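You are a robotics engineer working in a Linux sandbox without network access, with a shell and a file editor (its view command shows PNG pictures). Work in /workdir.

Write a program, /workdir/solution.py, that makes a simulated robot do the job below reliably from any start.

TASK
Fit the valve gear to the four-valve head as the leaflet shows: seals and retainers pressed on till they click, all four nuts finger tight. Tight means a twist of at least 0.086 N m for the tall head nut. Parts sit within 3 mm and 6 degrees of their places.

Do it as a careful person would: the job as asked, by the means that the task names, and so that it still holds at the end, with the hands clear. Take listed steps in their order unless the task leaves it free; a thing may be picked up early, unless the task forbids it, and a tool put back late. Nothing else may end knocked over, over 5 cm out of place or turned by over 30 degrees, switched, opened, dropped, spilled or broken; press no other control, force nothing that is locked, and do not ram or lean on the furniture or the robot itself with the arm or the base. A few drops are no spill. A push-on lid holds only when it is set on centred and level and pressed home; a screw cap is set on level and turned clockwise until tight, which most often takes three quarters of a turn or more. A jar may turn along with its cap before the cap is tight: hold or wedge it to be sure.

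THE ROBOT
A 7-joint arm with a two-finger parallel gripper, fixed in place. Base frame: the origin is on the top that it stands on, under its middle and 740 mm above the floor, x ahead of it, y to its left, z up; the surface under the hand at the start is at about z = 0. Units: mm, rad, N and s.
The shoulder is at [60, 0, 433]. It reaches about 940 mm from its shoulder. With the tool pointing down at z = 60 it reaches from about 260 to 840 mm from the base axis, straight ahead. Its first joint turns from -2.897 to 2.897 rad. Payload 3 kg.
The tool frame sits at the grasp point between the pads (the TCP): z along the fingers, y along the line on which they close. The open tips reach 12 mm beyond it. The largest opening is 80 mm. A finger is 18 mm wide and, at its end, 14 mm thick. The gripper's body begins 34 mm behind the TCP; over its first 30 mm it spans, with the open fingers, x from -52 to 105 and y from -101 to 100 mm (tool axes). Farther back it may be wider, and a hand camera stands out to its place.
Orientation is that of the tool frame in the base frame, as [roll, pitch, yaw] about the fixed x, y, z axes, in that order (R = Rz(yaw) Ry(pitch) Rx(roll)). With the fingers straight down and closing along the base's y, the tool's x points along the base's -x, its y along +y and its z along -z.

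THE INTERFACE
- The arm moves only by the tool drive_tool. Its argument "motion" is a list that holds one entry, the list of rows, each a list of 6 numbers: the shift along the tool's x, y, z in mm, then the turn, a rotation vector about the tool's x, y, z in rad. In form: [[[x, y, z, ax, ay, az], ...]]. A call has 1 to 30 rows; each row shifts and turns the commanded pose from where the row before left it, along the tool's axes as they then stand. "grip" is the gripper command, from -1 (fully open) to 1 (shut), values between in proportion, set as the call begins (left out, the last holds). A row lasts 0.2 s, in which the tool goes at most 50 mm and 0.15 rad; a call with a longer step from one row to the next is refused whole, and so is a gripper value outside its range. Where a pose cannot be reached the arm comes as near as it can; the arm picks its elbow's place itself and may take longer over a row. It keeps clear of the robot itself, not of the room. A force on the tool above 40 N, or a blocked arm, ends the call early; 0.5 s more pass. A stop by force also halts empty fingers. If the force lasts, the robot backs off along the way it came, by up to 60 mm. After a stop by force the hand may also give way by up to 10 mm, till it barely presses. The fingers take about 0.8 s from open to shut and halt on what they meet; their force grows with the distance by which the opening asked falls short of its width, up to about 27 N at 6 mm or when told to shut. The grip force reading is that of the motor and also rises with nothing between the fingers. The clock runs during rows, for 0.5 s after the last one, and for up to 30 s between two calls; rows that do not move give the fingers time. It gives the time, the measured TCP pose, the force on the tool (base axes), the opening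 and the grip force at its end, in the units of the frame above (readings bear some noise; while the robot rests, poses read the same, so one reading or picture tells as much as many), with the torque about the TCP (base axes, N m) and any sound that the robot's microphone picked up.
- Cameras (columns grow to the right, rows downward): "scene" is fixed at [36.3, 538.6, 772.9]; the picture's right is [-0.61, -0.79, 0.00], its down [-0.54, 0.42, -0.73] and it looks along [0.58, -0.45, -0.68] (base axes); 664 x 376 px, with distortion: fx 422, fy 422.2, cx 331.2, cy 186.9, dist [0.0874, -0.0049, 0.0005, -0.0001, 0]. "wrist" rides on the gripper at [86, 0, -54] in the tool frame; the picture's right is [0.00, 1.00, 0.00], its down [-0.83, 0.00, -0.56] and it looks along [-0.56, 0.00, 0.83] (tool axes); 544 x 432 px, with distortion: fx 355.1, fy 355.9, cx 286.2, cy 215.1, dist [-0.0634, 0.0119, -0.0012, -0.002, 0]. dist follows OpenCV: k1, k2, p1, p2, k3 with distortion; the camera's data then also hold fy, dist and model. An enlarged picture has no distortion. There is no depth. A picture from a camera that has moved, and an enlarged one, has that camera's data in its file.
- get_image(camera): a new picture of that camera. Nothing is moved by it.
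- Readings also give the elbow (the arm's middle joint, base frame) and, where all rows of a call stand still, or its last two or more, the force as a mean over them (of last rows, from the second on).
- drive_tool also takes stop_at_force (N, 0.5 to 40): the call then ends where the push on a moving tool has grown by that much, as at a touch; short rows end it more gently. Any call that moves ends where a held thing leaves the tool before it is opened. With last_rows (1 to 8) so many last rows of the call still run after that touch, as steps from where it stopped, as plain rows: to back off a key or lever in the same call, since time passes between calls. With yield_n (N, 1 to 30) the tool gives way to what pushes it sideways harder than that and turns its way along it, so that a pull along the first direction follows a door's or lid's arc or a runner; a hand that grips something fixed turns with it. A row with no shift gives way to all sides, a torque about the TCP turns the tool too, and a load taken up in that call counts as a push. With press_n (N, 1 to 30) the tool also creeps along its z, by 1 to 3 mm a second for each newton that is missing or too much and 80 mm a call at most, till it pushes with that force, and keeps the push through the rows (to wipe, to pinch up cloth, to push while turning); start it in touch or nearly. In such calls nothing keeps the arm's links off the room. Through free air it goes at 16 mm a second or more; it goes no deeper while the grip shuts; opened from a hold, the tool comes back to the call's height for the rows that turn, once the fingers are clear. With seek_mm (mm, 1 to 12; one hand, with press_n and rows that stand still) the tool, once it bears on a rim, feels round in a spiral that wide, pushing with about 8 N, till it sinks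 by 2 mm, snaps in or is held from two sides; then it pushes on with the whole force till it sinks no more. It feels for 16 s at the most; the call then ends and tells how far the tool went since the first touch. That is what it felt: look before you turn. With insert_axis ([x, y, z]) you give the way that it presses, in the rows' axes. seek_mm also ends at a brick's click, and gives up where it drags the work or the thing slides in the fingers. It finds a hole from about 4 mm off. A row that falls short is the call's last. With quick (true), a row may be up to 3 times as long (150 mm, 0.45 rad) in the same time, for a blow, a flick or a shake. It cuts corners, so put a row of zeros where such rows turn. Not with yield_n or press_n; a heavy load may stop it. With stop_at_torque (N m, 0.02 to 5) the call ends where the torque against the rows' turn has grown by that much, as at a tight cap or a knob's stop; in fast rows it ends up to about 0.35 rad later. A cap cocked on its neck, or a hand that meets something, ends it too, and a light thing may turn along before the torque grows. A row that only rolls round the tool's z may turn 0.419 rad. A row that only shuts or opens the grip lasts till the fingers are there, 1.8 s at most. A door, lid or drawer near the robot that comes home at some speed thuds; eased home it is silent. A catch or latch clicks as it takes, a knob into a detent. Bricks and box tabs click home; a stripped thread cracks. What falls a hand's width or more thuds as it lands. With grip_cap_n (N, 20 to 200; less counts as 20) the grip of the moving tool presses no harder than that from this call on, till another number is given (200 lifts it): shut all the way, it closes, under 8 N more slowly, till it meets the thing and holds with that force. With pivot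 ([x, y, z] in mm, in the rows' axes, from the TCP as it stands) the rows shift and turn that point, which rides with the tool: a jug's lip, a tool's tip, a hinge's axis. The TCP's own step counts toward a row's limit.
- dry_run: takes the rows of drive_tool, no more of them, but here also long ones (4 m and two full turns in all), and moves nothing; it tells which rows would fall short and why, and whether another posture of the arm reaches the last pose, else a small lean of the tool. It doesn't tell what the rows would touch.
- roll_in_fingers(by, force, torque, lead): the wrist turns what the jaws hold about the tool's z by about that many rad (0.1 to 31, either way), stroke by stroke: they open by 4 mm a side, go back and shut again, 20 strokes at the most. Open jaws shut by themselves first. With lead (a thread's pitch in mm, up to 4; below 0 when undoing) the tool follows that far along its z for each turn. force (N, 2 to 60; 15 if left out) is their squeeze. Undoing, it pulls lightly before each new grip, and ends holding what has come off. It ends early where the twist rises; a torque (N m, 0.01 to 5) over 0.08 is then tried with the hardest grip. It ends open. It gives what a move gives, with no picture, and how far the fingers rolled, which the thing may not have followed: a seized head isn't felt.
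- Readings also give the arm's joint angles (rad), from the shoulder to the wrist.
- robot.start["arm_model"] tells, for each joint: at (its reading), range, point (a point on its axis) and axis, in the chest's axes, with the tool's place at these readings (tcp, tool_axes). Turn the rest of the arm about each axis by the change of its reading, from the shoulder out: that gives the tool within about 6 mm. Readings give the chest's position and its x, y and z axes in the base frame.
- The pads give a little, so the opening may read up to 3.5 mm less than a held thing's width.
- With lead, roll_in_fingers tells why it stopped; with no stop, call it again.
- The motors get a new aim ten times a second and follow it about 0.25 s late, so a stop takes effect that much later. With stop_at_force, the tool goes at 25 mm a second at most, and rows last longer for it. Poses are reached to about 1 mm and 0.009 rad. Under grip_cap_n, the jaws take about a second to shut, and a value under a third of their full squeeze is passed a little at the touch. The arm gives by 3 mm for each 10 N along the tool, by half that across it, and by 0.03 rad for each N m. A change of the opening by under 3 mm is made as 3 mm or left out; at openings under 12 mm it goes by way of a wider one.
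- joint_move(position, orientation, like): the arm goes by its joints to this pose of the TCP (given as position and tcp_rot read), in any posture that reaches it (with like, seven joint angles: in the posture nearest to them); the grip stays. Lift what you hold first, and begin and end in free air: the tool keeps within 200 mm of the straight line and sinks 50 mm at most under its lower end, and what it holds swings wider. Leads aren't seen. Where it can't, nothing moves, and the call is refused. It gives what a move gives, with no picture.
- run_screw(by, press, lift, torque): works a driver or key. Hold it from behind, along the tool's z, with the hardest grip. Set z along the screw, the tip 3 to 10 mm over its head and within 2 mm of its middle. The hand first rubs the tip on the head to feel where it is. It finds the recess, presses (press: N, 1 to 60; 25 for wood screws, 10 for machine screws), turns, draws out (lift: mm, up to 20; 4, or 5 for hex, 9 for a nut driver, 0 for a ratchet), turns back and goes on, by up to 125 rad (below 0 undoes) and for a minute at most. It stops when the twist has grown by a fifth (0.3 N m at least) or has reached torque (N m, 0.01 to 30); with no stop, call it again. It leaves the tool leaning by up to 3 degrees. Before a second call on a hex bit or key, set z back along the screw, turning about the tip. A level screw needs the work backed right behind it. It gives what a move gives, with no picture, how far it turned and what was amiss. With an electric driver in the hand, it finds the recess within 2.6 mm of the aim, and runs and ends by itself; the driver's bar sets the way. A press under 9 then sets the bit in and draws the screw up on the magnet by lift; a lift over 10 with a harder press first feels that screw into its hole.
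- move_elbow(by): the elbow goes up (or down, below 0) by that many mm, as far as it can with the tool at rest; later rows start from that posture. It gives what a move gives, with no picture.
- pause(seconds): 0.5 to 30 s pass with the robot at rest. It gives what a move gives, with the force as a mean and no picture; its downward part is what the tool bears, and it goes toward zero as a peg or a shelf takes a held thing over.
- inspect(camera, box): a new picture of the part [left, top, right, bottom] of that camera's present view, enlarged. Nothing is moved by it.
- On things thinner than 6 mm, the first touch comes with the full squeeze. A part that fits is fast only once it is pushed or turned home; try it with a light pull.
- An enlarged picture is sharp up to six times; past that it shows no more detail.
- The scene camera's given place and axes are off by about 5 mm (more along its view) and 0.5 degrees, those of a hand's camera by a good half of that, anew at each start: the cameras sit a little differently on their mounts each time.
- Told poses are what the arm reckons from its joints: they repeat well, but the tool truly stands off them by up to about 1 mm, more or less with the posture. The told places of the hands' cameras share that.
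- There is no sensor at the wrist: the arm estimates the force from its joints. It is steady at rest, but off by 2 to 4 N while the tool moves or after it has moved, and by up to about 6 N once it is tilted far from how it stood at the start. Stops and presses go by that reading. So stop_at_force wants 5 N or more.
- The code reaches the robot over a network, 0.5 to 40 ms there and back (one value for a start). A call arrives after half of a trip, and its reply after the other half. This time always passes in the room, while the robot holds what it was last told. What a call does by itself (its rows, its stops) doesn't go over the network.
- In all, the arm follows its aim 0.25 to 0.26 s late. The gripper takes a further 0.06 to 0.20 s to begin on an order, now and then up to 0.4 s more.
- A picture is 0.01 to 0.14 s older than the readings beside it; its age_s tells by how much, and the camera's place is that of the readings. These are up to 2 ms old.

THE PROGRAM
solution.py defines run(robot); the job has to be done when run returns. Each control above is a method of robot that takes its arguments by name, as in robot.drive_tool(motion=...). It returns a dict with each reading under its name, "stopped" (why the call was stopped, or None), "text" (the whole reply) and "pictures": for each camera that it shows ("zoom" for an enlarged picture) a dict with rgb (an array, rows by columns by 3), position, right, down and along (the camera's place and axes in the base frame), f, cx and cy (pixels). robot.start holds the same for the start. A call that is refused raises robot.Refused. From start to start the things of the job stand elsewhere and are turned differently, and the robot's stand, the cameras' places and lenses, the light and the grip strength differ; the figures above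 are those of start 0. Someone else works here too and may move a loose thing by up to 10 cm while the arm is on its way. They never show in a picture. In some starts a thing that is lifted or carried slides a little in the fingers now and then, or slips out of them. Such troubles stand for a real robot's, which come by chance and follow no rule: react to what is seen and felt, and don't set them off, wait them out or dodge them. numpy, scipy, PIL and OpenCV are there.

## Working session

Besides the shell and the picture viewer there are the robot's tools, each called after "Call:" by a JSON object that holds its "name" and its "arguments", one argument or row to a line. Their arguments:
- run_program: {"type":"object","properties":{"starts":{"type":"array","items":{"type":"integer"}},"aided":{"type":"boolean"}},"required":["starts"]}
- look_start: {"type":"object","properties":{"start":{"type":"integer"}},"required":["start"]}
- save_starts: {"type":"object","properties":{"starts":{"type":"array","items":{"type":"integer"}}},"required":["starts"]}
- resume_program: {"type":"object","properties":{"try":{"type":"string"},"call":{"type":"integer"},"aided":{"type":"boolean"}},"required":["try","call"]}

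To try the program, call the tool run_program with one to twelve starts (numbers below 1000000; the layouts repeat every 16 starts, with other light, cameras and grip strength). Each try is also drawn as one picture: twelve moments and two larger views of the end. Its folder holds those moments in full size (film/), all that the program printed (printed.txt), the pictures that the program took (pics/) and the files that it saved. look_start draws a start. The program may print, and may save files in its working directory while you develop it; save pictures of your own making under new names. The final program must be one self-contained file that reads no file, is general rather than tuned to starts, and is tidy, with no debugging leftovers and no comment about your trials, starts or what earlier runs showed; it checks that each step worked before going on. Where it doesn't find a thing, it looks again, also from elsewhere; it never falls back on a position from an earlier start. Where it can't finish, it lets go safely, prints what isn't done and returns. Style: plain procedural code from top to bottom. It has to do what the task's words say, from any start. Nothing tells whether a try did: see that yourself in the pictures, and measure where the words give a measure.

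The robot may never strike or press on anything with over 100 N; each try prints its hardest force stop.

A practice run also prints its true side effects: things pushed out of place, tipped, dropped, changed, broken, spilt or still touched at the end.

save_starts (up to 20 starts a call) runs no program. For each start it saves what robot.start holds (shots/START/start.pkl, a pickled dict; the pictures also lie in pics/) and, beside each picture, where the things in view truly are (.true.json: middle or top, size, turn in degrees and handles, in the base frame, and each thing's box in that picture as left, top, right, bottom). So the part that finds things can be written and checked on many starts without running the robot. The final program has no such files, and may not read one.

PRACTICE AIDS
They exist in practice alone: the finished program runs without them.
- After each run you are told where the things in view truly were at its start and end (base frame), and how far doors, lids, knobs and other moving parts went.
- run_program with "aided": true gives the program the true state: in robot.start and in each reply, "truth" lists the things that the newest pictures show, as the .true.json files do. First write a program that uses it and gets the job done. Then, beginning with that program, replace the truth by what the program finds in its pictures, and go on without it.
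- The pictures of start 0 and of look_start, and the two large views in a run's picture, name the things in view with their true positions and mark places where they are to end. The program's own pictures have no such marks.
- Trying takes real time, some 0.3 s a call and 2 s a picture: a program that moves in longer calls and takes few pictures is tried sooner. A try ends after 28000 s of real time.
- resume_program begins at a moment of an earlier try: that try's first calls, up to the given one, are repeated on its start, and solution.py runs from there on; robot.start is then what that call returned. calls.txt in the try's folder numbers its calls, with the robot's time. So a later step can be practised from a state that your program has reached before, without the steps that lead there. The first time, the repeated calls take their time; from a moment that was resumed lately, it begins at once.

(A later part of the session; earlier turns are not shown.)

```bash
cd /workdir && cat src/20_vision.py src/30_robot.py
```

```text
# ---------------------------------------------------------------- matching models to pictures

def project(pic, P):
    c = (np.atleast_2d(P) - pic['T'][:3, 3]) @ pic['T'][:3, :3]
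    return c[:, :2] / np.maximum(c[:, 2:], 1) * pic['f'] + pic['c'], c[:, 2]


def sight(pic, uv):
    uv = np.atleast_2d(uv)
    return unit(np.c_[(uv - pic['c']) / pic['f'], np.ones(len(uv))] @ pic['T'][:3, :3].T)


def at_height(pic, uv, z):
    d, eye = sight(pic, uv), pic['T'][:3, 3]
    return eye + d * ((z - eye[2]) / d[:, 2])[:, None]


def hidden(P, eye, solids, slack=0.12):
    out = np.zeros(len(P), bool)
    rays = unit(P - eye)
    for planes, corners in solids:
        corners = unit(corners - eye)
        centre = unit(corners.mean(0))
        spread = (corners @ centre).min()
        i = np.flatnonzero(~out & ((rays @ centre >= spread) | (spread < 0.1)))
        if len(i):
            a, b = P[i] @ planes[:, :3].T - planes[:, 3] + slack, planes[:, :3] @ eye - planes[:, 3] + slack
            t = a / (a - b + 1e-12)
            out[i] = np.maximum(np.where(a > b, t, 0).max(1), 0) < np.minimum(np.where(a < b, t, 1).min(1), 1)
    return out


def showing(M, T, pic):
    """Indices of the model's edge points that this picture should show."""
    eye = apply(inverse(T), pic['T'][:3, 3])
    d = eye - M['P']
    f1, f2 = np.sum(M['N1'] * d, 1) > 0, np.sum(M['N2'] * d, 1) > 0
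    i = np.flatnonzero(np.where(M['sharp'], f1 | f2, f1 != f2))
    uv, z = project(pic, apply(T, M['P'][i]))
    i = i[np.all((uv > 3) & (uv < np.array(pic['rgb'].shape[1::-1]) - 4), 1) & (z > 20)]
    i = i[~hidden(M['P'][i], eye, M['solids'])]
    return i[~hidden(apply(T, M['P'][i]), pic['T'][:3, 3], pic['screens'])]


def outline(M, T, pic):
    """The edge points that show: place, pixel, normal in the picture, length in mm and pixels per mm."""
    i = showing(M, T, pic)
    X = apply(T, M['P'][i])
    uv, z = project(pic, X)
    t = project(pic, X + M['D'][i] @ T[:3, :3].T * 0.01)[0] - uv
    scale = pic['f'] / np.maximum(z, 1)
    return X, uv, unit(t[:, ::-1] * (1, -1)), np.linalg.norm(t, axis=1) * 100 / scale, scale


def sample(image, uv):
    uv = uv.astype(np.float32)
    return cv2.remap(image, uv[..., 0], uv[..., 1], cv2.INTER_LINEAR, borderMode=cv2.BORDER_REPLICATE)


def snap(pic, uv, n, reach):
    """Offset along each normal to the likeliest edge within reach (pixels), and how clear that edge is."""
    step = max(reach / 7, 0.5)
    k = np.arange(-12, 13) * step
    side = n[:, None, ::-1] * (1, -1) * max(step, 1.0)
    grid = uv[:, None] + n[:, None] * k[:, None]
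    key = ('blurred', round(step * 0.8))
    if key not in pic:
        pic[key] = cv2.GaussianBlur(pic['rgb'].astype(np.float32), (0, 0), max(key[1], 0.7))
    a, b, c = (sample(pic[key], grid + side * s) for s in (-1, 0, 1))
    m = (a + b + c) / 3
    across = np.linalg.norm(m[:, 2:] - m[:, :-2], axis=2)
    along = np.linalg.norm(a - c, axis=2)[:, 1:-1] * min(step, 1.0)
    g = (np.maximum(across - along, 0) / (m[:, 1:-1].mean(2) + 25) / min(step, 1.0))[:, 1:-1]
    peak = (across[:, 1:-1] >= across[:, 2:]) & (across[:, 1:-1] >= across[:, :-2])
    clear = peak * g ** 2 / (g ** 2 + 0.07 ** 2)
    j = (clear * (g + 1e-6) ** 0.25 * np.exp(-(k[2:-2] / reach) ** 2)).argmax(1)
    r = np.arange(len(j))
    left, top, right = across[r, j], across[r, j + 1], across[r, j + 2]
    return k[j + 2] + step * np.clip(0.5 * (left - right) / (left - 2 * top + right - 1e-9), -0.5, 0.5), clear[r, j]


def fit(M, T, pics, reaches, freedom=(20, 20, 20, 1, 1, 1), axes=np.eye(3)):
    """Pull the pose onto the pictures' edges. freedom: how far it may shift and turn along the given axes."""
    total, prior = np.zeros(6), 1 / np.array(freedom, float) ** 2
    for reach in reaches:
        terms = []
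        for pic in pics:
            X, uv, n, length, scale = outline(M, T, pic)
            if len(X) >= 5:
                span = max(reach * np.median(scale), 1.5)
                off, clear = snap(pic, uv, n, span)
                g = np.c_[n, -np.sum(n * (uv - pic['c']), 1) / pic['f']] @ pic['T'][:3, :3].T
                terms.append((np.c_[g @ axes, np.cross(X - T[:3, 3], g) @ axes], off / scale, 0.45 * span / scale,
                              clear * length / (0.2 ** 2 + (1.5 / scale) ** 2 + (0.5 * reach) ** 2)))
        if not terms:
            break
        J, e, tolerance, weight = map(np.concatenate, zip(*terms))
        d = np.zeros(6)
        for soft in (2, 1.4, 1, 1):
            w = weight / (1 + ((e - J @ d) / tolerance / soft) ** 2) ** 2
            d = np.linalg.solve(J.T * w @ J + np.diag(prior), J.T * w @ e - prior * total)
        total += d
        T = pose(T[:3, 3] + axes @ d[:3], twist(axes @ d[3:]) @ T[:3, :3])
    return T


def agreement(M, T, pics, tolerance=0.25):
    """Length of model edge that the pictures confirm, and the length that they should show."""
    found = total = 0.0
    for pic in pics:
        X, uv, n, length, scale = outline(M, T, pic)
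        if len(X) >= 5:
            span = max(tolerance * np.median(scale), 1.0)
            off, clear = snap(pic, uv, n, span * 1.5)
            found += np.sum(length * clear * np.exp(-0.5 * (off / span) ** 2))
            total += length.sum()
    return found, total + 1e-6


def grain(pic, shrink):
    """Edge directions (as doubled angles) of the picture, shrunk by that factor."""
    key = ('grain', shrink)
    if key not in pic:
        image = cv2.resize(pic['rgb'].astype(np.float32), None, fx=1 / shrink, fy=1 / shrink, interpolation=cv2.INTER_AREA)
        image = cv2.GaussianBlur(np.log(image + 25), (0, 0), 0.7)
        gx, gy = cv2.Sobel(image, -1, 1, 0, scale=0.25), cv2.Sobel(image, -1, 0, 1, scale=0.25)
        xx, yy, xy = (gx * gx).sum(2), (gy * gy).sum(2), (gx * gy).sum(2)
        pic[key] = np.dstack([xx - yy, 2 * xy]) / (xx + yy + 0.12 ** 2)[..., None]
        if 'blank' in pic:
            pic[key][cv2.resize(pic['blank'].astype(np.uint8), xx.shape[::-1]) > 0] = 0
    return pic[key]


def slide(M, T, pic, radius, density=2.0):
    """The best level shift of this pose within the radius, by matching edge directions, with its worth."""
    X, uv, n, length, scale = outline(M, T, pic)
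    if len(X) < 10:
        return -1e9, T
    k = max(1.0, round(np.median(scale) / density * 2) / 2)
    q = (uv + 0.5) / k - 0.5
    r = int(radius * np.median(scale) / k) + 1
    lo = np.floor(q.min(0)).astype(int)
    size = np.ceil(q.max(0)).astype(int) - lo + 2
    stamp = np.zeros((size[1], size[0], 2), np.float32)
    i = np.round(q - lo).astype(int)
    np.add.at(stamp, (i[:, 1], i[:, 0]), np.c_[n[:, 0] ** 2 - n[:, 1] ** 2, 2 * n[:, 0] * n[:, 1]] * length[:, None])
    area = cv2.warpAffine(grain(pic, k), np.float32([[1, 0, r - lo[0]], [0, 1, r - lo[1]]]), tuple(map(int, size + 2 * r)),
                          flags=cv2.INTER_NEAREST)
    _, best, _, at = cv2.minMaxLoc(cv2.matchTemplate(area, stamp, cv2.TM_CCORR))
    moved = project(pic, T[:3, 3])[0] + (np.array(at) - r) * k
    return best - 0.25 * length.sum(), pose(at_height(pic, moved, T[2, 3])[0], T[:3, :3])


def search(M, guesses, pics, radius, reaches, keep=4, density=2.0, **kw):
    """The pose that the pictures bear out best: its worth, the confirmed share of its edges and the pose."""
    ranked = sorted((slide(M, T, pics[0], radius, density) for T in guesses), key=lambda c: -c[0])
    out = []
    for _, T in ranked[:keep]:
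        T = fit(M, slide(M, T, pics[0], radius / 2, density)[1], pics, reaches, **kw)
        found, total = agreement(M, T, pics, reaches[-1])
        out.append((found - 0.4 * total, found / total, T))
    return max(out, key=lambda c: c[0])


# ---------------------------------------------------------------- the robot

def note(reply):
    """Keep the readings of a reply, and notice if the held part is gone."""
    S['tool'] = pose(reply['position'], Rotation.from_euler('xyz', reply['tcp_rot']).as_matrix())
    S['joints'], S['gap'] = np.array(reply['joint angles'], float), reply['finger_gap']
    S['force'] = np.linalg.norm(reply['force'])
    S['clicked'] |= any(word in str(reply.get('heard')) for word in ('snap', 'click'))
    if reply['stopped'] or reply.get('heard'): brief(reply, '    !')  #D
    if S['held'] and S['gap'] < S['held']['empty']:
        S['lost'], S['held'] = (S['held']['kind'], (S['tool'] @ S['held']['G'])[:3, 3]), None
        log('SLIP', 'since', round(reply['t'] - S['lifted'], 1), 'at', apply(inverse(S['head']), S['lost'][1]))  #D
    S['t'] = reply['t']  #D
    return reply


def told_camera(picture):
    axes = np.c_[picture['right'], picture['down'], picture['along']]
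    return pose(picture['position'], Rotation.from_matrix(axes).as_matrix())


def begin(robot):
    S.update(robot=robot, held=None, lost=None, clicked=False, things=[], fitted=[], used=[], refuted=[])
    start = note({'stopped': None, **robot.start})
    arm, chest = start['arm_model'], np.array(start['chest position'], float)
    S.update(aim=S['tool'], lens=start['pictures']['wrist'])
    S['mount'] = S['camera'] = inverse(S['tool']) @ told_camera(S['lens'])
    S['arm'] = dict(at=np.array(arm['at']), range=np.array(arm['range']), point=np.array(arm['point']) + chest,
                    axis=unit(np.array(arm['axis'], float)), tcp=np.array(arm['tcp']) + chest,
                    R=Rotation.from_matrix(np.array(arm['tool_axes']).T).as_matrix())


def forward(Q):
    """For each set of joint angles: the tool's place and axes, and each joint's place and axis."""
    arm, Q = S['arm'], np.atleast_2d(Q)
    R, t, points, axes = np.tile(np.eye(3), (len(Q), 1, 1)), np.zeros((len(Q), 3)), [], []
    for j in range(7):
        points.append(R @ arm['point'][j] + t)
        axes.append(R @ arm['axis'][j])
        R = R @ twist(np.outer(Q[:, j] - arm['at'][j], arm['axis'][j]))
        t = points[-1] - R @ arm['point'][j]
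    return R @ arm['tcp'] + t, R @ arm['R'], np.stack(points, 1), np.stack(axes, 1)


def postures(tools, Q=None, rounds=40):
    """Joint angles for each tool pose, and whether they reach it."""
    tools = np.reshape(tools, (-1, 4, 4))
    p, R = tools[:, :3, 3], tools[:, :3, :3]
    lo, hi = S['arm']['range'].T + [[0.08], [-0.08]]
    if Q is None:
        Q = np.tile([0, 0.5, 0, 2.1, 0, 0.7, 0], (len(p), 1))
        Q[:, 0] = np.arctan2(p[:, 1], p[:, 0] - 60)
        Q[:, 6] = (Q[:, 0] - np.arctan2(-R[:, 0, 1], R[:, 1, 1]) + 1.25 * np.pi) % (2 * np.pi) - 1.25 * np.pi
    Q = np.clip(np.broadcast_to(Q, (len(p), 7)), lo, hi)
    for _ in range(rounds):
        t, T, points, axes = forward(Q)
        e = np.c_[(p - t) / 300, rotvec(R @ T.transpose(0, 2, 1))]
        J = np.concatenate([np.cross(axes, t[:, None] - points) / 300, axes], 2).transpose(0, 2, 1)
        J2 = J * (np.where((Q <= lo) | (Q >= hi), 0.05, 1) * [1, 1, 0.15, 1, 1, 1, 1])[:, None]
        J2 = J2.transpose(0, 2, 1)
        d = (J2 @ np.linalg.solve(J @ J2 + 3e-4 * np.eye(6), e[..., None]))[..., 0]
        Q = np.clip(Q + d / np.maximum(1, np.abs(d).max(1) / 0.35)[:, None], lo, hi)
    return Q, np.linalg.norm(e, axis=1) < 3e-3


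def blend(A, B, share):
    return pose(A[:3, 3] + (B[:3, 3] - A[:3, 3]) * share, A[:3, :3] @ twist(rotvec(A[:3, :3].T @ B[:3, :3]) * share))


def drive(*goals, step=40.0, turn=0.14, gap=None, **options):
    """Move the tool straight through the goals. False if it was stopped."""
    way = [S['aim']]
    for goal in goals:
        start, n = way[-1], int(max(1, np.ceil(apart(way[-1], goal) / step), np.ceil(askew(way[-1], goal) / turn)))
        way += [blend(start, goal, k / n) for k in range(1, n + 1)]
    moves = [inverse(A) @ B for A, B in zip(way, way[1:])]
    rows = [[float(v) for v in (*D[:3, 3], *rotvec(D[:3, :3]))] for D in moves]
    if gap is not None:
        options['grip'] = float(1 - np.clip(gap, 0, 80) / 40)
    for i in range(0, len(rows), 30):
        why = note(S['robot'].drive_tool(motion=[rows[i:i + 30]], **options))['stopped']
        if why:
            break
    S['aim'] = way[-1]
    if why and "row's line" in why:
        span = (way[-1] - way[0])[:3, 3]
        S['aim'] = blend(way[0], way[-1], (S['tool'] - way[0])[:3, 3] @ span / (span @ span + 1e-9))
    elif why or S['force'] < 4 and (apart(S['aim'], S['tool']) > 4 or askew(S['aim'], S['tool']) > 0.04):
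        if not why: log('    resync', vec(inverse(S['aim']) @ S['tool']))  #D
        S['aim'] = S['tool']
    return not why


def settle(goal, **options):
    """Go to a pose exactly. The joints stick, so a miss is taken out by short nudges past the goal."""
    free = drive(goal, **options)
    for k in range(5):
        miss = (goal - S['tool'])[:3, 3]
        if not free or not 0.45 < np.linalg.norm(miss * (1, 1, 0.7)) < 4:
            break
        S['aim'] = blend(S['aim'], S['tool'], 0.25)
        nudge = pose(0.4 * miss + unit(miss) * (0.4 + 0.1 * k)) @ goal
        free = drive(nudge, nudge, goal)
    return free


def jaws(gap):
    return drive(S['aim'], gap=gap)


def rise(height, step=15, **options):
    """Go straight up, if the tool is lower than this."""
    return S['aim'][2, 3] >= height or drive(pose((*S['aim'][:2, 3], height), S['aim'][:3, :3]), step=step, **options)


def swing(goal, joints):
    """Go to a pose by the joints, into the given posture."""
    orientation = Rotation.from_matrix(goal[:3, :3]).as_euler('xyz').tolist()
    try:
        why = note(S['robot'].joint_move(position=goal[:3, 3].tolist(), orientation=orientation, like=joints.tolist()))['stopped']
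    except S['robot'].Refused:
        return False
    S['aim'] = S['tool'] if why else goal
    return not why


def hand_solids(gap):
    """The fingers and the hand's body, in the tool frame."""
    pad = [(-8.77, -5.4), (8.77, -5.4), (8.77, 9), (5.8, 12), (-5.8, 12), (-8.77, 9)]
    out = [block(-25, 25, -101, 101, -104, -34)]
    for s in (-1, 1):
        y = s * gap / 2
        out += [loft(*([(x, y + s * d, z) for x, z in pad] for d in (0, 14.3))),
                loft(*([(-10.5, y + s * a, z), (10.5, y + s * a, z), (10.5, y + s * b, z), (-10.5, y + s * b, z)]
                       for a, b, z in ((8, 15, -5.4), (11.6, 26.3, -23)))),
                block(-10.5, 10.5, y + s * 11.6, y + s * 26.3, -34, -23)]
    return [piece[1:] for piece in out]


def pixel(point):
    """Where the hand camera's present view has this point, and its pixels per mm there."""
    lens, c = S['lens'], apply(inverse(S['tool'] @ S['camera']), point)
    xy = c[:2] / max(c[2], 1)
    r2 = min(xy @ xy, 1.5)
    xy = xy * (1 + lens['dist'][0] * r2 + lens['dist'][1] * r2 ** 2)
    return xy * (lens['f'], lens['fy']) + (lens['cx'], lens['cy']), lens['f'] / max(c[2], 1)


def enlarge(uv, zoom):
    """A picture of a part of the hand camera's view."""
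    whole = np.array(S['lens']['rgb'].shape[1::-1], float)
    corner = np.clip(np.asarray(uv) - whole / zoom / 2, 0, whole - whole / zoom)
    reply = S['robot'].inspect(camera='wrist', box=[int(v) for v in (*corner, *(corner + whole / zoom))])
    picture = reply['pictures']['zoom']
    tool = told_camera(picture) @ inverse(S['mount'])
    return dict(rgb=picture['rgb'], f=picture['f'], c=np.array([picture['cx'], picture['cy']]), T=tool @ S['camera'],
                tool=tool, screens=placed(hand_solids(S['gap']), tool))


def photo(point, span):
    """A picture that covers about this many mm around the point."""
    uv, scale = pixel(point)
    return enlarge(uv, np.clip(S['lens']['rgb'].shape[0] / (span * scale), 1.02, 6))


def calibrate():
    """Find where the hand camera truly sits, from its view of the open finger pads."""
    pics = [enlarge(pixel(apply(S['tool'], (0, s * 44, 0)))[0], 3.6) for s in (-1, 1)]
    pics = [{**pic, 'T': S['camera'], 'screens': []} for pic in pics]
    _, share, T = search(pads_model(80), [shift(z=z) for z in np.arange(-9, 10, 1.5)], pics, 12,
                         [1.5, 1, 0.7, 0.4, 0.25, 0.15, 0.15], keep=13, density=4, freedom=(5, 5, 5, 0.02, 0.02, 0.02))
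    if share > 0.6:
        S['camera'] = pose((-0.2, 0.15, 0.25), twist((-0.0011, -0.0012, -0.0025))) @ inverse(T) @ S['camera']
    return share > 0.6


def viewpoint(target, heading, tilt, distance):
    """The tool pose from which the camera looks at the target from that far."""
    T = facing(target, heading, tilt)
    return T @ pose(-S['camera'][:3, 3] - S['camera'][:3, 2] * distance)
```

```bash
cd /workdir && cat src/40_scene.py src/45_ways.py
```

```text
# ---------------------------------------------------------------- finding the board, the head and the leaflet

def straightened(picture):
    """A whole picture of a camera, without its lens's distortion."""
    K = np.array([[picture['f'], 0, picture['cx']], [0, picture['f'], picture['cy']], [0, 0, 1]])
    lens = K.copy()
    lens[1, 1] = picture['fy']
    return dict(rgb=cv2.undistort(picture['rgb'], lens, np.array(picture['dist']), None, K), f=picture['f'], c=K[:2, 2],
                T=told_camera(picture), screens=[])


def colours(pic, P):
    """The picture's log colours at a grid of points, and which of the points it shows."""
    uv, depth = project(pic, P.reshape(-1, 3))
    rgb = sample(pic['rgb'], np.clip(uv, -9, 9999).reshape(*P.shape[:2], 2))
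    seen = np.all((uv > 0) & (uv < np.array(pic['rgb'].shape[1::-1]) - 1), 1) & (depth > 50)
    return np.log(rgb.astype(np.float32) + 8), seen.reshape(P.shape[:2]) & rgb.any(2)


def spot_board(pics):
    """The rough pose of the wooden board with the head's red plate in its middle, up to half a turn."""
    xs, ys = np.arange(-300, 1100, 5.0), np.arange(-1000, 1000, 5.0)
    P = np.dstack([*np.meshgrid(xs, ys), np.full((len(ys), len(xs)), 14.0)])
    wood, red, count = np.zeros((3, len(ys), len(xs)), np.float32)
    for pic in pics:
        L, seen = colours(pic, P)
        if seen.any():
            L = cv2.GaussianBlur(L, (3, 3), 0)
            warm, yellow = ((d - np.median(d[seen])) for d in (L[..., 0] - L[..., 1], L[..., 1] - L[..., 2]))
            wood += seen * np.where((yellow > 0.12) & (warm > 0.03) & (warm < 0.35), 1, -0.5)
            red += seen * (warm > 0.25) * (yellow < 0.12)
            count += seen
    X, Y = np.meshgrid(*[np.arange(-90, 91) * 5.0] * 2)
    found = []
    for a in np.radians(np.arange(0, 180, 2.5)):
        u, v = np.abs(X * np.cos(a) + Y * np.sin(a)), np.abs(Y * np.cos(a) - X * np.sin(a))
        plate, board, border = (u < 90) & (v < 90), (u < 355) & (v < 143), (u < 385) & (v < 173)
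        worth = sum(cv2.filter2D(m / np.maximum(count, 1), -1, k.astype(np.float32), borderType=cv2.BORDER_CONSTANT)
                    for m, k in ((wood, 2.0 * board - border - plate), (red, 3.0 * plate)))
        _, best, _, (i, j) = cv2.minMaxLoc(worth)
        found.append((best, shift(xs[i], ys[j], HEAD_LIFT) @ spin('z', a)))
    return max(found, key=lambda c: c[0])[1]


def match_head(rough, pic):
    """The head's pose, turned so that x points to its dark port, or None."""
    _, share, T = search(MODELS['head'], [rough @ spin('z', a) for a in (-0.08, 0, 0.08)], [pic], 45,
                         [2, 1.5, 1, 0.6, 0.4, 0.3], keep=3, density=1.5, freedom=(20, 20, 0.3, 0.001, 0.001, 0.2))
    port = np.array([[(x, y, 44 + np.sqrt(15 ** 2 - y ** 2)) for x in (66, 67.5, 69)] for y in range(-8, 9, 2)])
    dark, bright = (np.median(colours(pic, apply(T, port * (s, 1, 1)))[0]) for s in (1, -1))
    if share < 0.55 or abs(bright - dark) < 0.2:
        return None
    return T if dark < bright else T @ spin('z', np.pi)


def match_leaflet(pics):
    """The leaflet's pose behind the board, or None."""
    M, fits = MODELS['leaflet'], []
    guesses = [S['board'] @ shift(x, 220) @ spin('z', a) for x in (-120, 0, 120) for a in np.arange(-0.35, 0.36, 0.05)]
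    for pic in pics:
        T = search(M, guesses, [pic], 90, [8, 6, 4], keep=4, density=0.35, freedom=(30, 30, 0.01, 1e-4, 1e-4, 0.1))[2]
        for d in (-8, -4, 0, 4, 8):
            fits.append(fit(M, T @ shift(y=d), pics, [6, 4, 2, 1], (20, 20, 0.01, 1e-4, 1e-4, 0.05)))
    found, total, T = max(((*agreement(M, T, pics, 1.0), T) for T in fits), key=lambda c: c[0] - 0.3 * c[1])
    return T if found > 0.35 * total + 50 else None


# ---------------------------------------------------------------- keeping clear

def shapes(kind, T):
    return placed(MODELS[kind]['solids'], T)


def fitted_shapes():
    return [solid for kind, seat in S['fitted'] for solid in shapes(kind, S['head'] @ seat)]


def loose_shapes(but=None):
    return [solid for thing in S['things'] if thing is not but for solid in shapes(thing['kind'], thing['T'])]


def fixtures():
    """The solids of all that stands higher than the board and stays where it is."""
    return shapes('head', S['head']) + placed(RIM, S['head']) + shapes('leaflet', S['leaflet']) + STAND + fitted_shapes()


def obstacles(but=None):
    return fixtures() + shapes('board', S['board']) + loose_shapes(but)


def relief(solids, centre, half, cell, wider, higher):
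    """A height map of the table with the solids on it, each made wider and higher by a margin."""
    n = int(half / cell)
    corner = np.asarray(centre[:2]) - n * cell
    heights = np.full((2 * n + 1,) * 2, higher, np.float32)
    for planes, corners in solids:
        lo = np.maximum((corners.min(0)[:2] - 1.5 * wider - corner) / cell, 0).astype(int)
        hi = np.minimum((corners.max(0)[:2] + 1.5 * wider - corner) / cell + 2, 2 * n + 1).astype(int)
        if np.all(hi > lo):
            nx, ny, nz, d = planes.T
            x, y = (corner[k] + cell * np.arange(lo[k], hi[k]) for k in (0, 1))
            room = d + wider * np.hypot(nx, ny) + higher * np.abs(nz) - x[:, None, None] * nx - y[:, None] * ny
            up = nz > -1e-4
            top, bottom = (room[..., up] / np.maximum(nz[up], 1e-4)).min(2), (room[..., ~up] / nz[~up]).max(2)
            patch = heights[lo[0]:hi[0], lo[1]:hi[1]]
            np.maximum(patch, np.where(top > bottom, top, -99), out=patch, casting='unsafe')
    return heights, corner, cell


def above(chart, P):
    heights, corner, cell = chart
    i = np.clip((P[..., :2] - corner) / cell + 0.5, 0, len(heights) - 1).astype(np.int16)
    return P[..., 2] - heights[i[..., 0], i[..., 1]]


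def headroom(chart, tools, points):
    """How high each tool pose keeps these points of the tool over a height map."""
    chunks = [tools[i:i + 100] for i in range(0, len(tools), 100)]
    return np.concatenate([above(chart, points @ T[:, :3, :3].transpose(0, 2, 1) + T[:, None, :3, 3]).min(1) for T in chunks] + [[]])


def surface(solids, spacing):
    """Points all over the solids' surfaces."""
    out = []
    for planes, corners in solids:
        axes = [np.linspace(a, b, int((b - a) / spacing) + 2) for a, b in zip(corners.min(0), corners.max(0))]
        grid = np.stack(np.meshgrid(*axes), -1).reshape(-1, 3)
        depth = (grid @ planes[:, :3].T - planes[:, 3]).max(1)
        out += [grid[(depth < 1e-6) & (depth > -0.6 * spacing)], corners]
    return np.concatenate(out)


def hand_points(gap, spacing):
    """The fingers, the hand's body, its camera and the wrist as points in the tool frame."""
    camera = [(25, -46), (74, -60), (100, -47), (115, -70), (92, -89), (25, -89)]
    bulk = [block(-24, 24, -104, 104, -50, -32), block(-34, 34, -104, 104, -108, -50), block(-55, -24, -20, 20, -88, -44.5),
            loft(*([(x, y, z) for x, z in camera[1:5]] for y in (-18, 18))), block(24, 90, -18, 18, -92, -58),
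            block(-52, 52, -90, 52, -150, -108)]
    return np.r_[surface(hand_solids(gap)[1:], spacing), surface([piece[1:] for piece in bulk], 4 + 1.5 * spacing)]


def reachable(tools):
    """Joint angles for the tool poses, and a price for each: low for an easy posture, endless where there is none."""
    Q, ok = postures(tools)
    _, _, joints, _ = forward(Q)
    arm = np.stack([joints[:, 6], joints[:, 5]] + [joints[:, 5] * k + joints[:, 3] * (1 - k) for k in (0.8, 0.6, 0.4)], 1)
    ok &= above(relief(shapes('leaflet', S['leaflet']) + STAND[:1], (300, 0), 1000, 20, 70, 70), arm).min(1) > 0
    lo, hi = S['arm']['range'].T
    room = np.minimum(Q - lo, hi - Q)
    room[:, 3] = np.minimum(room[:, 3], Q[:, 3] - 0.62)
    price = (np.maximum(0.45 - room, 0) ** 2).sum(1) * 8 + 0.3 * np.abs(Q[:, 2]) + 0.1 * np.abs(Q[:, 4])
    return Q, np.where(ok & (room[:, 3] > 0), price, np.inf)


def travel(goal, gap=None):
    """Go to a pose, or to the nearest height above it, hopping over whatever is in the way. A part is carried low."""
    Q = postures(goal)[0][0]
    steps = int(max(np.abs(Q - S['joints']).max() / 0.08, apart(goal, S['aim']) / 20)) + 2
    share = np.linspace(0, 1, steps)[:, None]
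    p, R, _, _ = forward(S['joints'] + share * (Q - S['joints']))
    p += (1 - share) * (S['aim'][:3, 3] - p[0]) + share * (goal[:3, 3] - p[-1])
    p[:, 2:] = (1 - share) * p[0, 2] + share * p[-1, 2]
    points, held = hand_points(80 if gap else S['gap'], 7), S['held']
    if held:
        points = np.r_[points, surface(shapes(held['kind'], held['G']), 7)]
        p[1:-1, 2] = min(p[0, 2], p[-1, 2])
    way = np.array([S['aim']] + [pose(*step) for step in zip(p[1:-1], R[1:-1])] + [goal])
    heights, corner, cell = relief(obstacles(), (p[0] + p[-1]) / 2, apart(way[0], goal) + 300, 4, 12, 10)
    need = p[:, 2] + np.maximum(-headroom((np.maximum(heights, 52), corner, cell), way, points), 0)
    steps_off = np.abs(np.arange(steps) - np.arange(steps)[:, None])
    way[:, 2, 3] = (need - 25 * np.maximum(steps_off - (need > p[:, 2]), 0)).max(1)
    if not (rise(way[0, 2, 3], 25) and drive(*way[1:], gap=gap)) or S['held'] is not held:
        return False
    short = apart(S['tool'], way[-1]) > 5 or askew(S['tool'], way[-1]) > 0.04
    if short or not held and way[-1, 2, 3] > 120 and np.abs(Q - S['joints']).max() > 0.6:
        log('    swing', short, S['joints'], Q)  #D
        over = shift(z=max(250 - way[-1, 2, 3], 0) * short) @ way[-1]
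        if not (rise(over[2, 3]) and swing(over, postures(over, Q)[0][0]) and drive(way[-1])):
            return False
    S['aim'] = blend(S['aim'], S['tool'], 0.25)
    return S['held'] is held and apart(S['tool'], way[-1]) < 5 and askew(S['tool'], way[-1]) < 0.04


def vantage(target, distance, unlike=(0, 0, -1), by=0.0, headings=None):
    """An easy tool pose from which the camera has a free view of the target, so far off the given direction."""
    headings = np.radians(np.arange(0, 360, 15)) if headings is None else headings
    options = [(h, t, k) for h in headings for t in (-0.25, 0, 0.2, 0.4, 0.59, 0.8) for k in (1, 1.35)]
    tools = np.array([viewpoint(target, h, t, distance * k) for h, t, k in options])
    cameras, solids = tools @ S['camera'], fixtures()
    Q, price = reachable(tools)
    price += [3 * abs(angle(C[:3, 2], unlike) - by) + 3 * (k - 1) for C, (_, _, k) in zip(cameras, options)]
    price += 0.25 * np.abs(Q - S['joints']).max(1)
    price[headroom(relief(obstacles(), target, 500, 4, 15, 15), tools, hand_points(80, 7)) < 0] = np.inf
    around = np.asarray(target) + level(circle(12, n=6), 0)
    for i in np.argsort(price)[:60]:
        price[i] += hidden(around, cameras[i, :3, 3], [s for s in solids if (s[0][:, :3] @ target - s[0][:, 3]).max() > 14]).sum()
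    return tools[price.argmin()] if np.isfinite(price.min()) else None


def view(target, distance, **wishes):
    """Bring the camera to where it sees the target."""
    goal = vantage(target, distance, **wishes)
    return goal is not None and travel(goal, None if S['held'] else 80)
```

```bash
cd /workdir && cat src/50_parts.py
```

```text
# ---------------------------------------------------------------- finding the loose parts

COUNT = dict(seal=4, spring=4, retainer=4, camshaft=1, dowel=2, carrier=1, nut=4)
SMALL = dict(seal=(6, 6.5), spring=(17, 11.5), retainer=(6, 11), dowel=(8, 6), nut=(8, 6.5))  # half height, radius
TINTS = dict(seal=(-0.68, 0.08), spring=(-0.3, -0.52), retainer=(0.03, 0.4), nut=(-0.15, -0.28), dowel=(-0.08, -0.1))
SURE = dict(seal=0.52, spring=0.55, retainer=0.52, camshaft=0.45, dowel=0.48, carrier=0.5, nut=0.58)  # share of edges
FINE = [1, 0.7, 0.5, 0.3, 0.2, 0.2]


def cover(pic, solids, margin):
    """The mask of the picture that the solids take up, widened by so many pixels."""
    mask = np.zeros(pic['rgb'].shape[:2], np.uint8)
    for _, corners in solids:
        uv, depth = project(pic, corners)
        if depth.min() > 5:
            cv2.fillConvexPoly(mask, cv2.convexHull(np.clip(uv, -9000, 9000).astype(np.int32)), 1)
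    return cv2.dilate(mask, np.ones((2 * margin + 1,) * 2, np.uint8)) > 0


def on_table(point):
    x, y, _ = apply(inverse(S['board']), point)
    return abs(x) < 560 and -240 < y < 340


def ground(P):
    """The height of the table, the board, the head's plate or the head's floor under each point."""
    x, y, _ = apply(inverse(S['board']), P).T
    return np.select([(abs(x) < 56) & (abs(y) < 68), (abs(x) < 87) & (abs(y) < 79), (abs(x) < 350) & (abs(y + 10) < 140)],
                     [FLOOR_TOP, PLATE_TOP, BOARD_TOP], 0.0)


def screened(pic, but=None):
    """The picture, with all that is known to block its view."""
    pic['screens'] += obstacles(but)
    return pic


def spots(pic, size, least, known):
    """Places at which something of about this radius stands out from the ground: how clearly, where, and its tint."""
    scale = pic['f'] / (pic['T'][2, 3] - BOARD_TOP)
    rgb = cv2.GaussianBlur(pic['rgb'], (0, 0), 0.8 * scale)
    L = np.log(rgb.astype(np.float32) + 8)
    d = L - np.log(cv2.medianBlur(rgb, 2 * int((14 + 1.5 * size) * scale) + 1).astype(np.float32) + 8)
    odd = np.sqrt(4 * (np.diff(d) ** 2).sum(2) + d.mean(2) ** 2)
    odd[cover(pic, known, 2) | cover(pic, pic['screens'], int(12 * scale))] = 0
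    strength, weight, mean = (cv2.GaussianBlur(a, (0, 0), size * scale / 2) for a in (odd, odd ** 2, L * odd[..., None] ** 2))
    peaks = np.argwhere((strength > least) & (strength == cv2.dilate(strength, np.ones((int(2 * size * scale) | 1,) * 2))))
    out = []
    for v, u in peaks:
        around = sample(strength, (circle(3 * size * scale) + (u, v))[None])[0]
        clear = strength[v, u] - 0.8 * np.minimum(around[:16], around[16:]).max()
        point = at_height(pic, (u, v), BOARD_TOP + size / 2)[0]
        if clear > least and on_table(point) and min(u, v, odd.shape[1] - u, odd.shape[0] - v) > 8:
            out.append((clear, point, -np.diff(mean[v, u] / weight[v, u] - S['wood'])))
    return out


def attitudes(kind):
    """Groups of ways in which a part may rest (standing, lying, leaning), each way with the height of its origin."""
    if kind == 'camshaft':
        return [[(spin('z', a) @ spin('x', b), 17 + 40 * abs(b)) for a in np.arange(0, 6.28, 0.1309) for b in (0, -0.2, 0.2)]]
    if kind == 'carrier':
        return [[(spin('z', a), 0) for a in np.arange(0, 3.14, 0.1122)]]
    (half, radius), ended = SMALL[kind], kind in ('seal', 'retainer', 'nut')
    groups = []
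    for tilts in ([0] + [180] * ended, [90], [30, 60] + [125, 155] * ended):
        groups.append([])
        for tilt in np.radians(tilts):
            count = max(int(21 * np.sin(tilt)), 3 if kind == 'nut' else 1)
            groups[-1] += [(spin('z', 2 * np.pi * k / count + 0.35 * k * (count == 3)) @ spin('y', tilt) @ spin('z', np.pi / 6),
                            np.hypot(half * np.cos(tilt), radius * np.sin(tilt))) for k in range(count)]
    return groups


def levels(pic, uv, spread):
    """The heights at which something seen at this pixel may rest; those in between are for leaning on an edge."""
    heights = (0, 6, BOARD_TOP, 17, PLATE_TOP, FLOOR_TOP)
    under = [ground(at_height(pic, uv, z + 8) + level(circle(spread, n=8), 0)) for z in heights]
    return [z for z, g in zip(heights, under) if g.min() <= z <= g.max()] or [BOARD_TOP]


def corners_of(kind, T=np.eye(4)):
    return apply(T, np.concatenate([corners for _, corners in MODELS[kind]['solids']]))


def blue(pic, point):
    """Where the picture has the springs' colour, with the gaps between the coils closed."""
    if 'blue' not in pic:
        scale = pic['f'] / project(pic, point)[1][0]
        L = np.log(cv2.GaussianBlur(pic['rgb'].astype(np.float32), (0, 0), 0.15 * scale) + 8) - S['wood']
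        mask = np.clip((L[..., 2] - L[..., 0] - 0.45) * 700, 0, 160).astype(np.uint8)
        disc = cv2.getStructuringElement(cv2.MORPH_ELLIPSE, (int(9 * scale) | 1,) * 2)
        rgb = cv2.cvtColor(cv2.morphologyEx(mask, cv2.MORPH_CLOSE, disc) + 60, cv2.COLOR_GRAY2RGB)
        pic['blue'] = {'rgb': rgb, **{key: pic[key] for key in ('f', 'c', 'T', 'screens')}}
    return pic['blue']


def rested(kind, T, pics):
    """The pose squared up with the ground, if the part stands or lies flat on it."""
    half, radius = SMALL[kind]
    axis = T[:3, 2]
    flat = abs(axis[2]) < 0.7
    aim = unit(axis * (1, 1, 0)) if flat else np.array([0, 0, np.sign(axis[2])])
    height = ground(T[:3, 3]) + (radius if flat else half)
    if angle(axis, aim) > (0.35 if kind == 'spring' else 0.25) or abs(height - T[2, 3]) > 3.5:
        return T
    p = at_height(pics[-1], project(pics[-1], T[:3, 3])[0], height)[0]
    return refined(kind, pose(p, twist(unit(np.cross(axis, aim)) * angle(axis, aim)) @ T[:3, :3]), pics)


def refined(kind, T, pics):
    """The pose shifted and turned over the ground to where it fits the pictures best."""
    freedom = (2, 2, 0.02, 1e-4, 1e-4, 0.1)
    if kind == 'spring' and abs(T[2, 2]) < 0.95:
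        return fit(MODELS['coil'], T, [blue(pic, T[:3, 3]) for pic in pics], [1.5, 1, 1], freedom)
    return search(MODELS[kind], [T], pics, 4 if kind == 'spring' else 0.5, FINE, 1, 3, freedom=freedom)[2]


def support(kind, T, pics):
    """The share of a part's edges that the pictures confirm at this pose; none if something else takes up its place."""
    if any((planes[:, :3] @ middle(kind, T) - planes[:, 3]).max() < 2 for planes, _ in pics[0]['screens']):
        return 0.0
    if kind == 'spring':
        found, total = agreement(MODELS['coil'], T, [blue(pic, T[:3, 3]) for pic in pics], 1.0)
    else:
        found, total = agreement(MODELS[kind], T, pics, 0.2 if kind in SMALL else 0.4)
    return found / max(total, (70 if kind in SMALL else 300) * len(pics))


def settled(kind, guesses, pics, radius):
    """The best pose near one of the guesses, with its worth: more if it rests on the ground in an ordinary way."""
    depth = 3 if len(pics) > 1 else 0.3
    if kind == 'spring':
        masks = [blue(pic, guesses[0][:3, 3]) for pic in pics]
        worth, _, T = search(MODELS['coil'], guesses, masks, radius, [3, 2, 1.5, 1, 1], 4, 1.2, freedom=(3, 3, depth, 0.1, 0.1, 0.15))
    elif kind in SMALL:
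        worth, _, T = search(MODELS[kind], guesses, pics, radius, [1.5] + FINE, 4, 3, freedom=(3, 3, depth, 0.15, 0.15, 0.15))
    else:
        worth, _, T = search(MODELS['shaft' if kind == 'camshaft' else kind], guesses, pics, radius,
                             [3, 2, 1.5, 1, 0.7, 0.5, 0.4], 6, 1, freedom=(9, 9, 3, 0.15, 0.15, 0.15))
    T = rested(kind, T, pics) if kind in SMALL else T
    corners = corners_of(kind, T)
    if kind in SMALL and 0.01 < abs(T[2, 2]) < 0.9999 and not (kind == 'retainer' and -0.75 < T[2, 2] < -0.5):
        worth -= 8 if np.ptp(ground(1.2 * corners - 0.2 * T[:3, 3])) else 20
    return worth - 2 * np.clip(abs((corners[:, 2] - ground(corners)).min()) - 1.5, 0, 8), T


def identify(kind, point, pics, radius, guesses=()):
    """The pose of a part of this kind near the point: its worth, the confirmed share of its edges and the pose."""
    uv = project(pics[0], point)[0]
    found = [settled(kind, [pose(at_height(pics[0], uv, z + height)[0]) @ R for R, height in group], pics, radius)
             for z in levels(pics[0], uv, 14 if kind in SMALL else 25) for group in attitudes(kind)]
    worth, T = max(found + [settled(kind, [T], pics, radius) for T in guesses], key=lambda c: c[0])
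    if kind in SMALL and 0.3 < support(kind, T, pics) < 0.72:
        nearby = [T @ pose(R=twist((*w, 0))) for r in (0.15, 0.3) for w in circle(r, n=8)]
        worth, T = max((worth, T), settled(kind, nearby, pics, 4), key=lambda c: c[0])
    if kind == 'camshaft':
        T = rolled(T, pics)[2]
    return worth, support(kind, T, pics), T


def rolled(T, pics):
    """The camshaft's pose with the turn about its axis that the lobes show."""
    M, rolls = MODELS['camshaft'], [T @ spin('y', a) for a in np.arange(0, 6.28, 0.1745)]
    rolls.sort(key=lambda U: np.dot(agreement(M, U, pics, 0.5), (-1, 0.4)))
    return search(M, rolls[:4], pics, 1, [1, 0.7, 0.5, 0.4], freedom=(9, 9, 3, 0.15, 0.15, 0.15))


def add(kind, T, share=1.0, tries=0):
    S['things'].append(dict(kind=kind, T=T, share=share, tries=tries, failed=[], blocked=False))
    return S['things'][-1]


def forget(thing):
    S['things'] = [other for other in S['things'] if other is not thing]


def loose(kind):
    return [thing for thing in S['things'] if thing['kind'] == kind]


def missing(kind, margin=0.11):
    """How many parts of this kind are still to be found. A part counts if it was made out with this margin to spare."""
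    return COUNT[kind] - sum(k == kind for k, _ in S['fitted']) - sum(t['share'] > SURE[kind] + margin for t in loose(kind))


def credible(kind, T, share):
    """Whether a match is good enough. It has to be better at a place where a closer look has shown nothing before."""
    return share > SURE[kind] + 0.1 * sum(k == kind and apart(T, U) < 10 for k, U in S['refuted'])


def middle(kind, T):
    return apply(T, (0, 0, 20 * (kind == 'carrier')))


def claimed(point, eye, margin):
    """Whether a known part lies on the line of sight to this point."""
    solids = [(planes, corners + margin * unit(corners - corners.mean(0))) for planes, corners in loose_shapes()]
    return hidden((point + unit(point - eye) * 30)[None], eye, solids, -margin)[0]


def large_part(kind, wide, guesses):
    """Look for the camshaft or the carrier in a wide picture, and make sure of it in an enlarged one."""
    M = MODELS['shaft' if kind == 'camshaft' else kind]
    bare = dict(rgb=wide['rgb'], f=wide['f'], c=wide['c'], T=wide['T'], screens=[],
                blank=cover(wide, fixtures() + loose_shapes() + wide['screens'], 3))
    h, w = wide['rgb'].shape[:2]
    places = at_height(wide, [(w * a, h * b) for a in (0.3, 0.7) for b in (0.28, 0.72)], 10)
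    turns = attitudes(kind)[0][::3 if kind == 'camshaft' else 1]
    ranked = [slide(M, pose(p + (0, 0, height)) @ R, bare, 130, 0.8) for p in places for R, height in turns]
    tried = []
    for worth, T in sorted(ranked, key=lambda c: -c[0])[:60]:
        point = middle(kind, T)
        if len(tried) == guesses or not on_table(point) or any(np.linalg.norm(point - p) < 45 for p in tried):
            continue
        if worth > (-0.11 if kind == 'camshaft' else -0.03) * outline(M, T, bare)[3].sum():
            tried.append(point)
            pic = screened(photo(point, 170))
            _, share, T = identify(kind, T[:3, 3], [pic], 25)
            save('big_%s_%d' % (kind, share * 100), pic, [(MODELS[kind], T)]); log('  big', kind, round(worth), round(share, 2), vec(T))  #D
            if credible(kind, T, share) and len(showing(MODELS[kind], T, pic)) > 350:
                return add(kind, T, share)


def scan(centre, least, on_head=False):
    """From where the camera is, find the parts around a point that aren't known yet; if asked, on the head as well."""
    wide = photo(centre, 9999)
    save('wide', wide)  #D
    for kind in ('carrier', 'camshaft'):
        if missing(kind) > 0:
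            large_part(kind, wide, 3)
    size, found = np.array(S['lens']['rgb'].shape[1::-1]), []
    for corner in ((0, 0), (1, 0), (0, 1), (1, 1)):
        found += spots(enlarge(size * corner, 1.9), 7, least, fixtures()[2 * on_head:])
    seen = []
    for clear, point, tint in sorted(found, key=lambda c: -c[0]):
        off = {kind: np.linalg.norm(tint - TINTS[kind]) for kind in SMALL}
        kinds = [kind for kind in SMALL if off[kind] < min(0.35, min(off.values()) + 0.16)]
        new = all(np.linalg.norm(point - p) > 11 for p in seen) and not claimed(point, wide['T'][:3, 3], 4)
        if new and any(missing(kind) > 0 for kind in kinds):
            seen.append(point)
            pic = screened(photo(point, 60))
            (worth, share, T), kind = max(((identify(kind, point, [pic], 14), kind) for kind in kinds), key=lambda c: c[0][0])
            save('%s_%d' % (kind, share * 100), pic, [(MODELS[kind], T)]); log('  spot', round(clear, 2), tint, kind, round(worth), round(share, 2), T[:3, 3], round(np.degrees(angle(T[:3, 2], (0, 0, 1)))))  #D
            if credible(kind, T, share) and worth > 0:
                add(kind, T, share)
        elif new and kinds:
            S['used'].append(point)


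def survey(kinds, thorough=0):
    """Look over the bench till all parts of these kinds are known; each more thorough round looks from other places."""
    places = [[(0, 10), (250, 10), (-250, 10)], [(x, y) for y in (-90, 130) for x in (110, -110, 360, -360)],
              [(x, y) for y in (0, 170, -150) for x in (0, 200, -200, 400, -400)]][thorough]
    for x, y in places:
        centre = apply(S['board'], (x, y, BOARD_TOP))
        if any(missing(kind) > 0 for kind in kinds):
            if view(centre, 440 - 70 * thorough, headings=bearing(S['board']) + np.arange(8) * np.pi / 4):
                scan(centre, 0.22 - 0.05 * thorough, thorough > 0)


def seek(kind, near=None):
    """Find the parts of a kind that aren't where they were thought to be: first close by, then all over the bench."""
    log('SEEK', kind, near, missing(kind), missing(kind, 0))  #D
    if near is not None:
        centre, unlike = np.r_[near[:2], BOARD_TOP], (0, 0, -1)
        for by in (0, 0.6):
            if missing(kind, 0) > 0 and view(centre, 360, unlike=unlike, by=by):
                unlike = (S['tool'] @ S['camera'])[:3, 2]
                scan(centre, 0.2, True)
    for thorough in range(3):
        if missing(kind, 0) > 0:
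            survey([kind], thorough)


def find_bench():
    """Find the board with its head and the leaflet behind it, and calibrate the hand camera."""
    pics, calibrated, head = [straightened(S['robot'].start['pictures']['scene'])], False, None
    S['leaflet'] = shift(z=-999)
    rise(370, 40)
    for k in range(8):
        S['board'] = S['head'] = spot_board(pics) if head is None else head
        target = apply(S['head'], (0, 0, 70))
        if not view(target, 440, headings=None if k == 0 else np.radians([k * 135 + d for d in (-20, 0, 20)])):
            continue
        calibrated = calibrated or calibrate()
        head = match_head(S['head'], photo(target, 290))
        pics.append(photo(target, 9999))
        log('bench', calibrated, head is not None and vec(head), vec(inverse(S['mount']) @ S['camera'])); save('bench', pics[-1])  #D
        if head is not None:
            S['head'], S['board'] = head, pose((*head[:2, 3], 0)) @ spin('z', bearing(head))
            leaflet = match_leaflet(pics[-1:])
            log('leaflet', leaflet is not None and vec(inverse(head) @ leaflet))  #D
            if calibrated and leaflet is not None:
                wood = np.dstack([*np.meshgrid(np.r_[-250:-100:5, 100:250:5], np.arange(-110, 120, 5)), np.full((46, 60), 12)])
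                L, seen = colours(pics[-1], apply(S['board'], wood))
                S['leaflet'], S['wood'] = leaflet, np.median(L[seen], 0)
                return True
    return False
```

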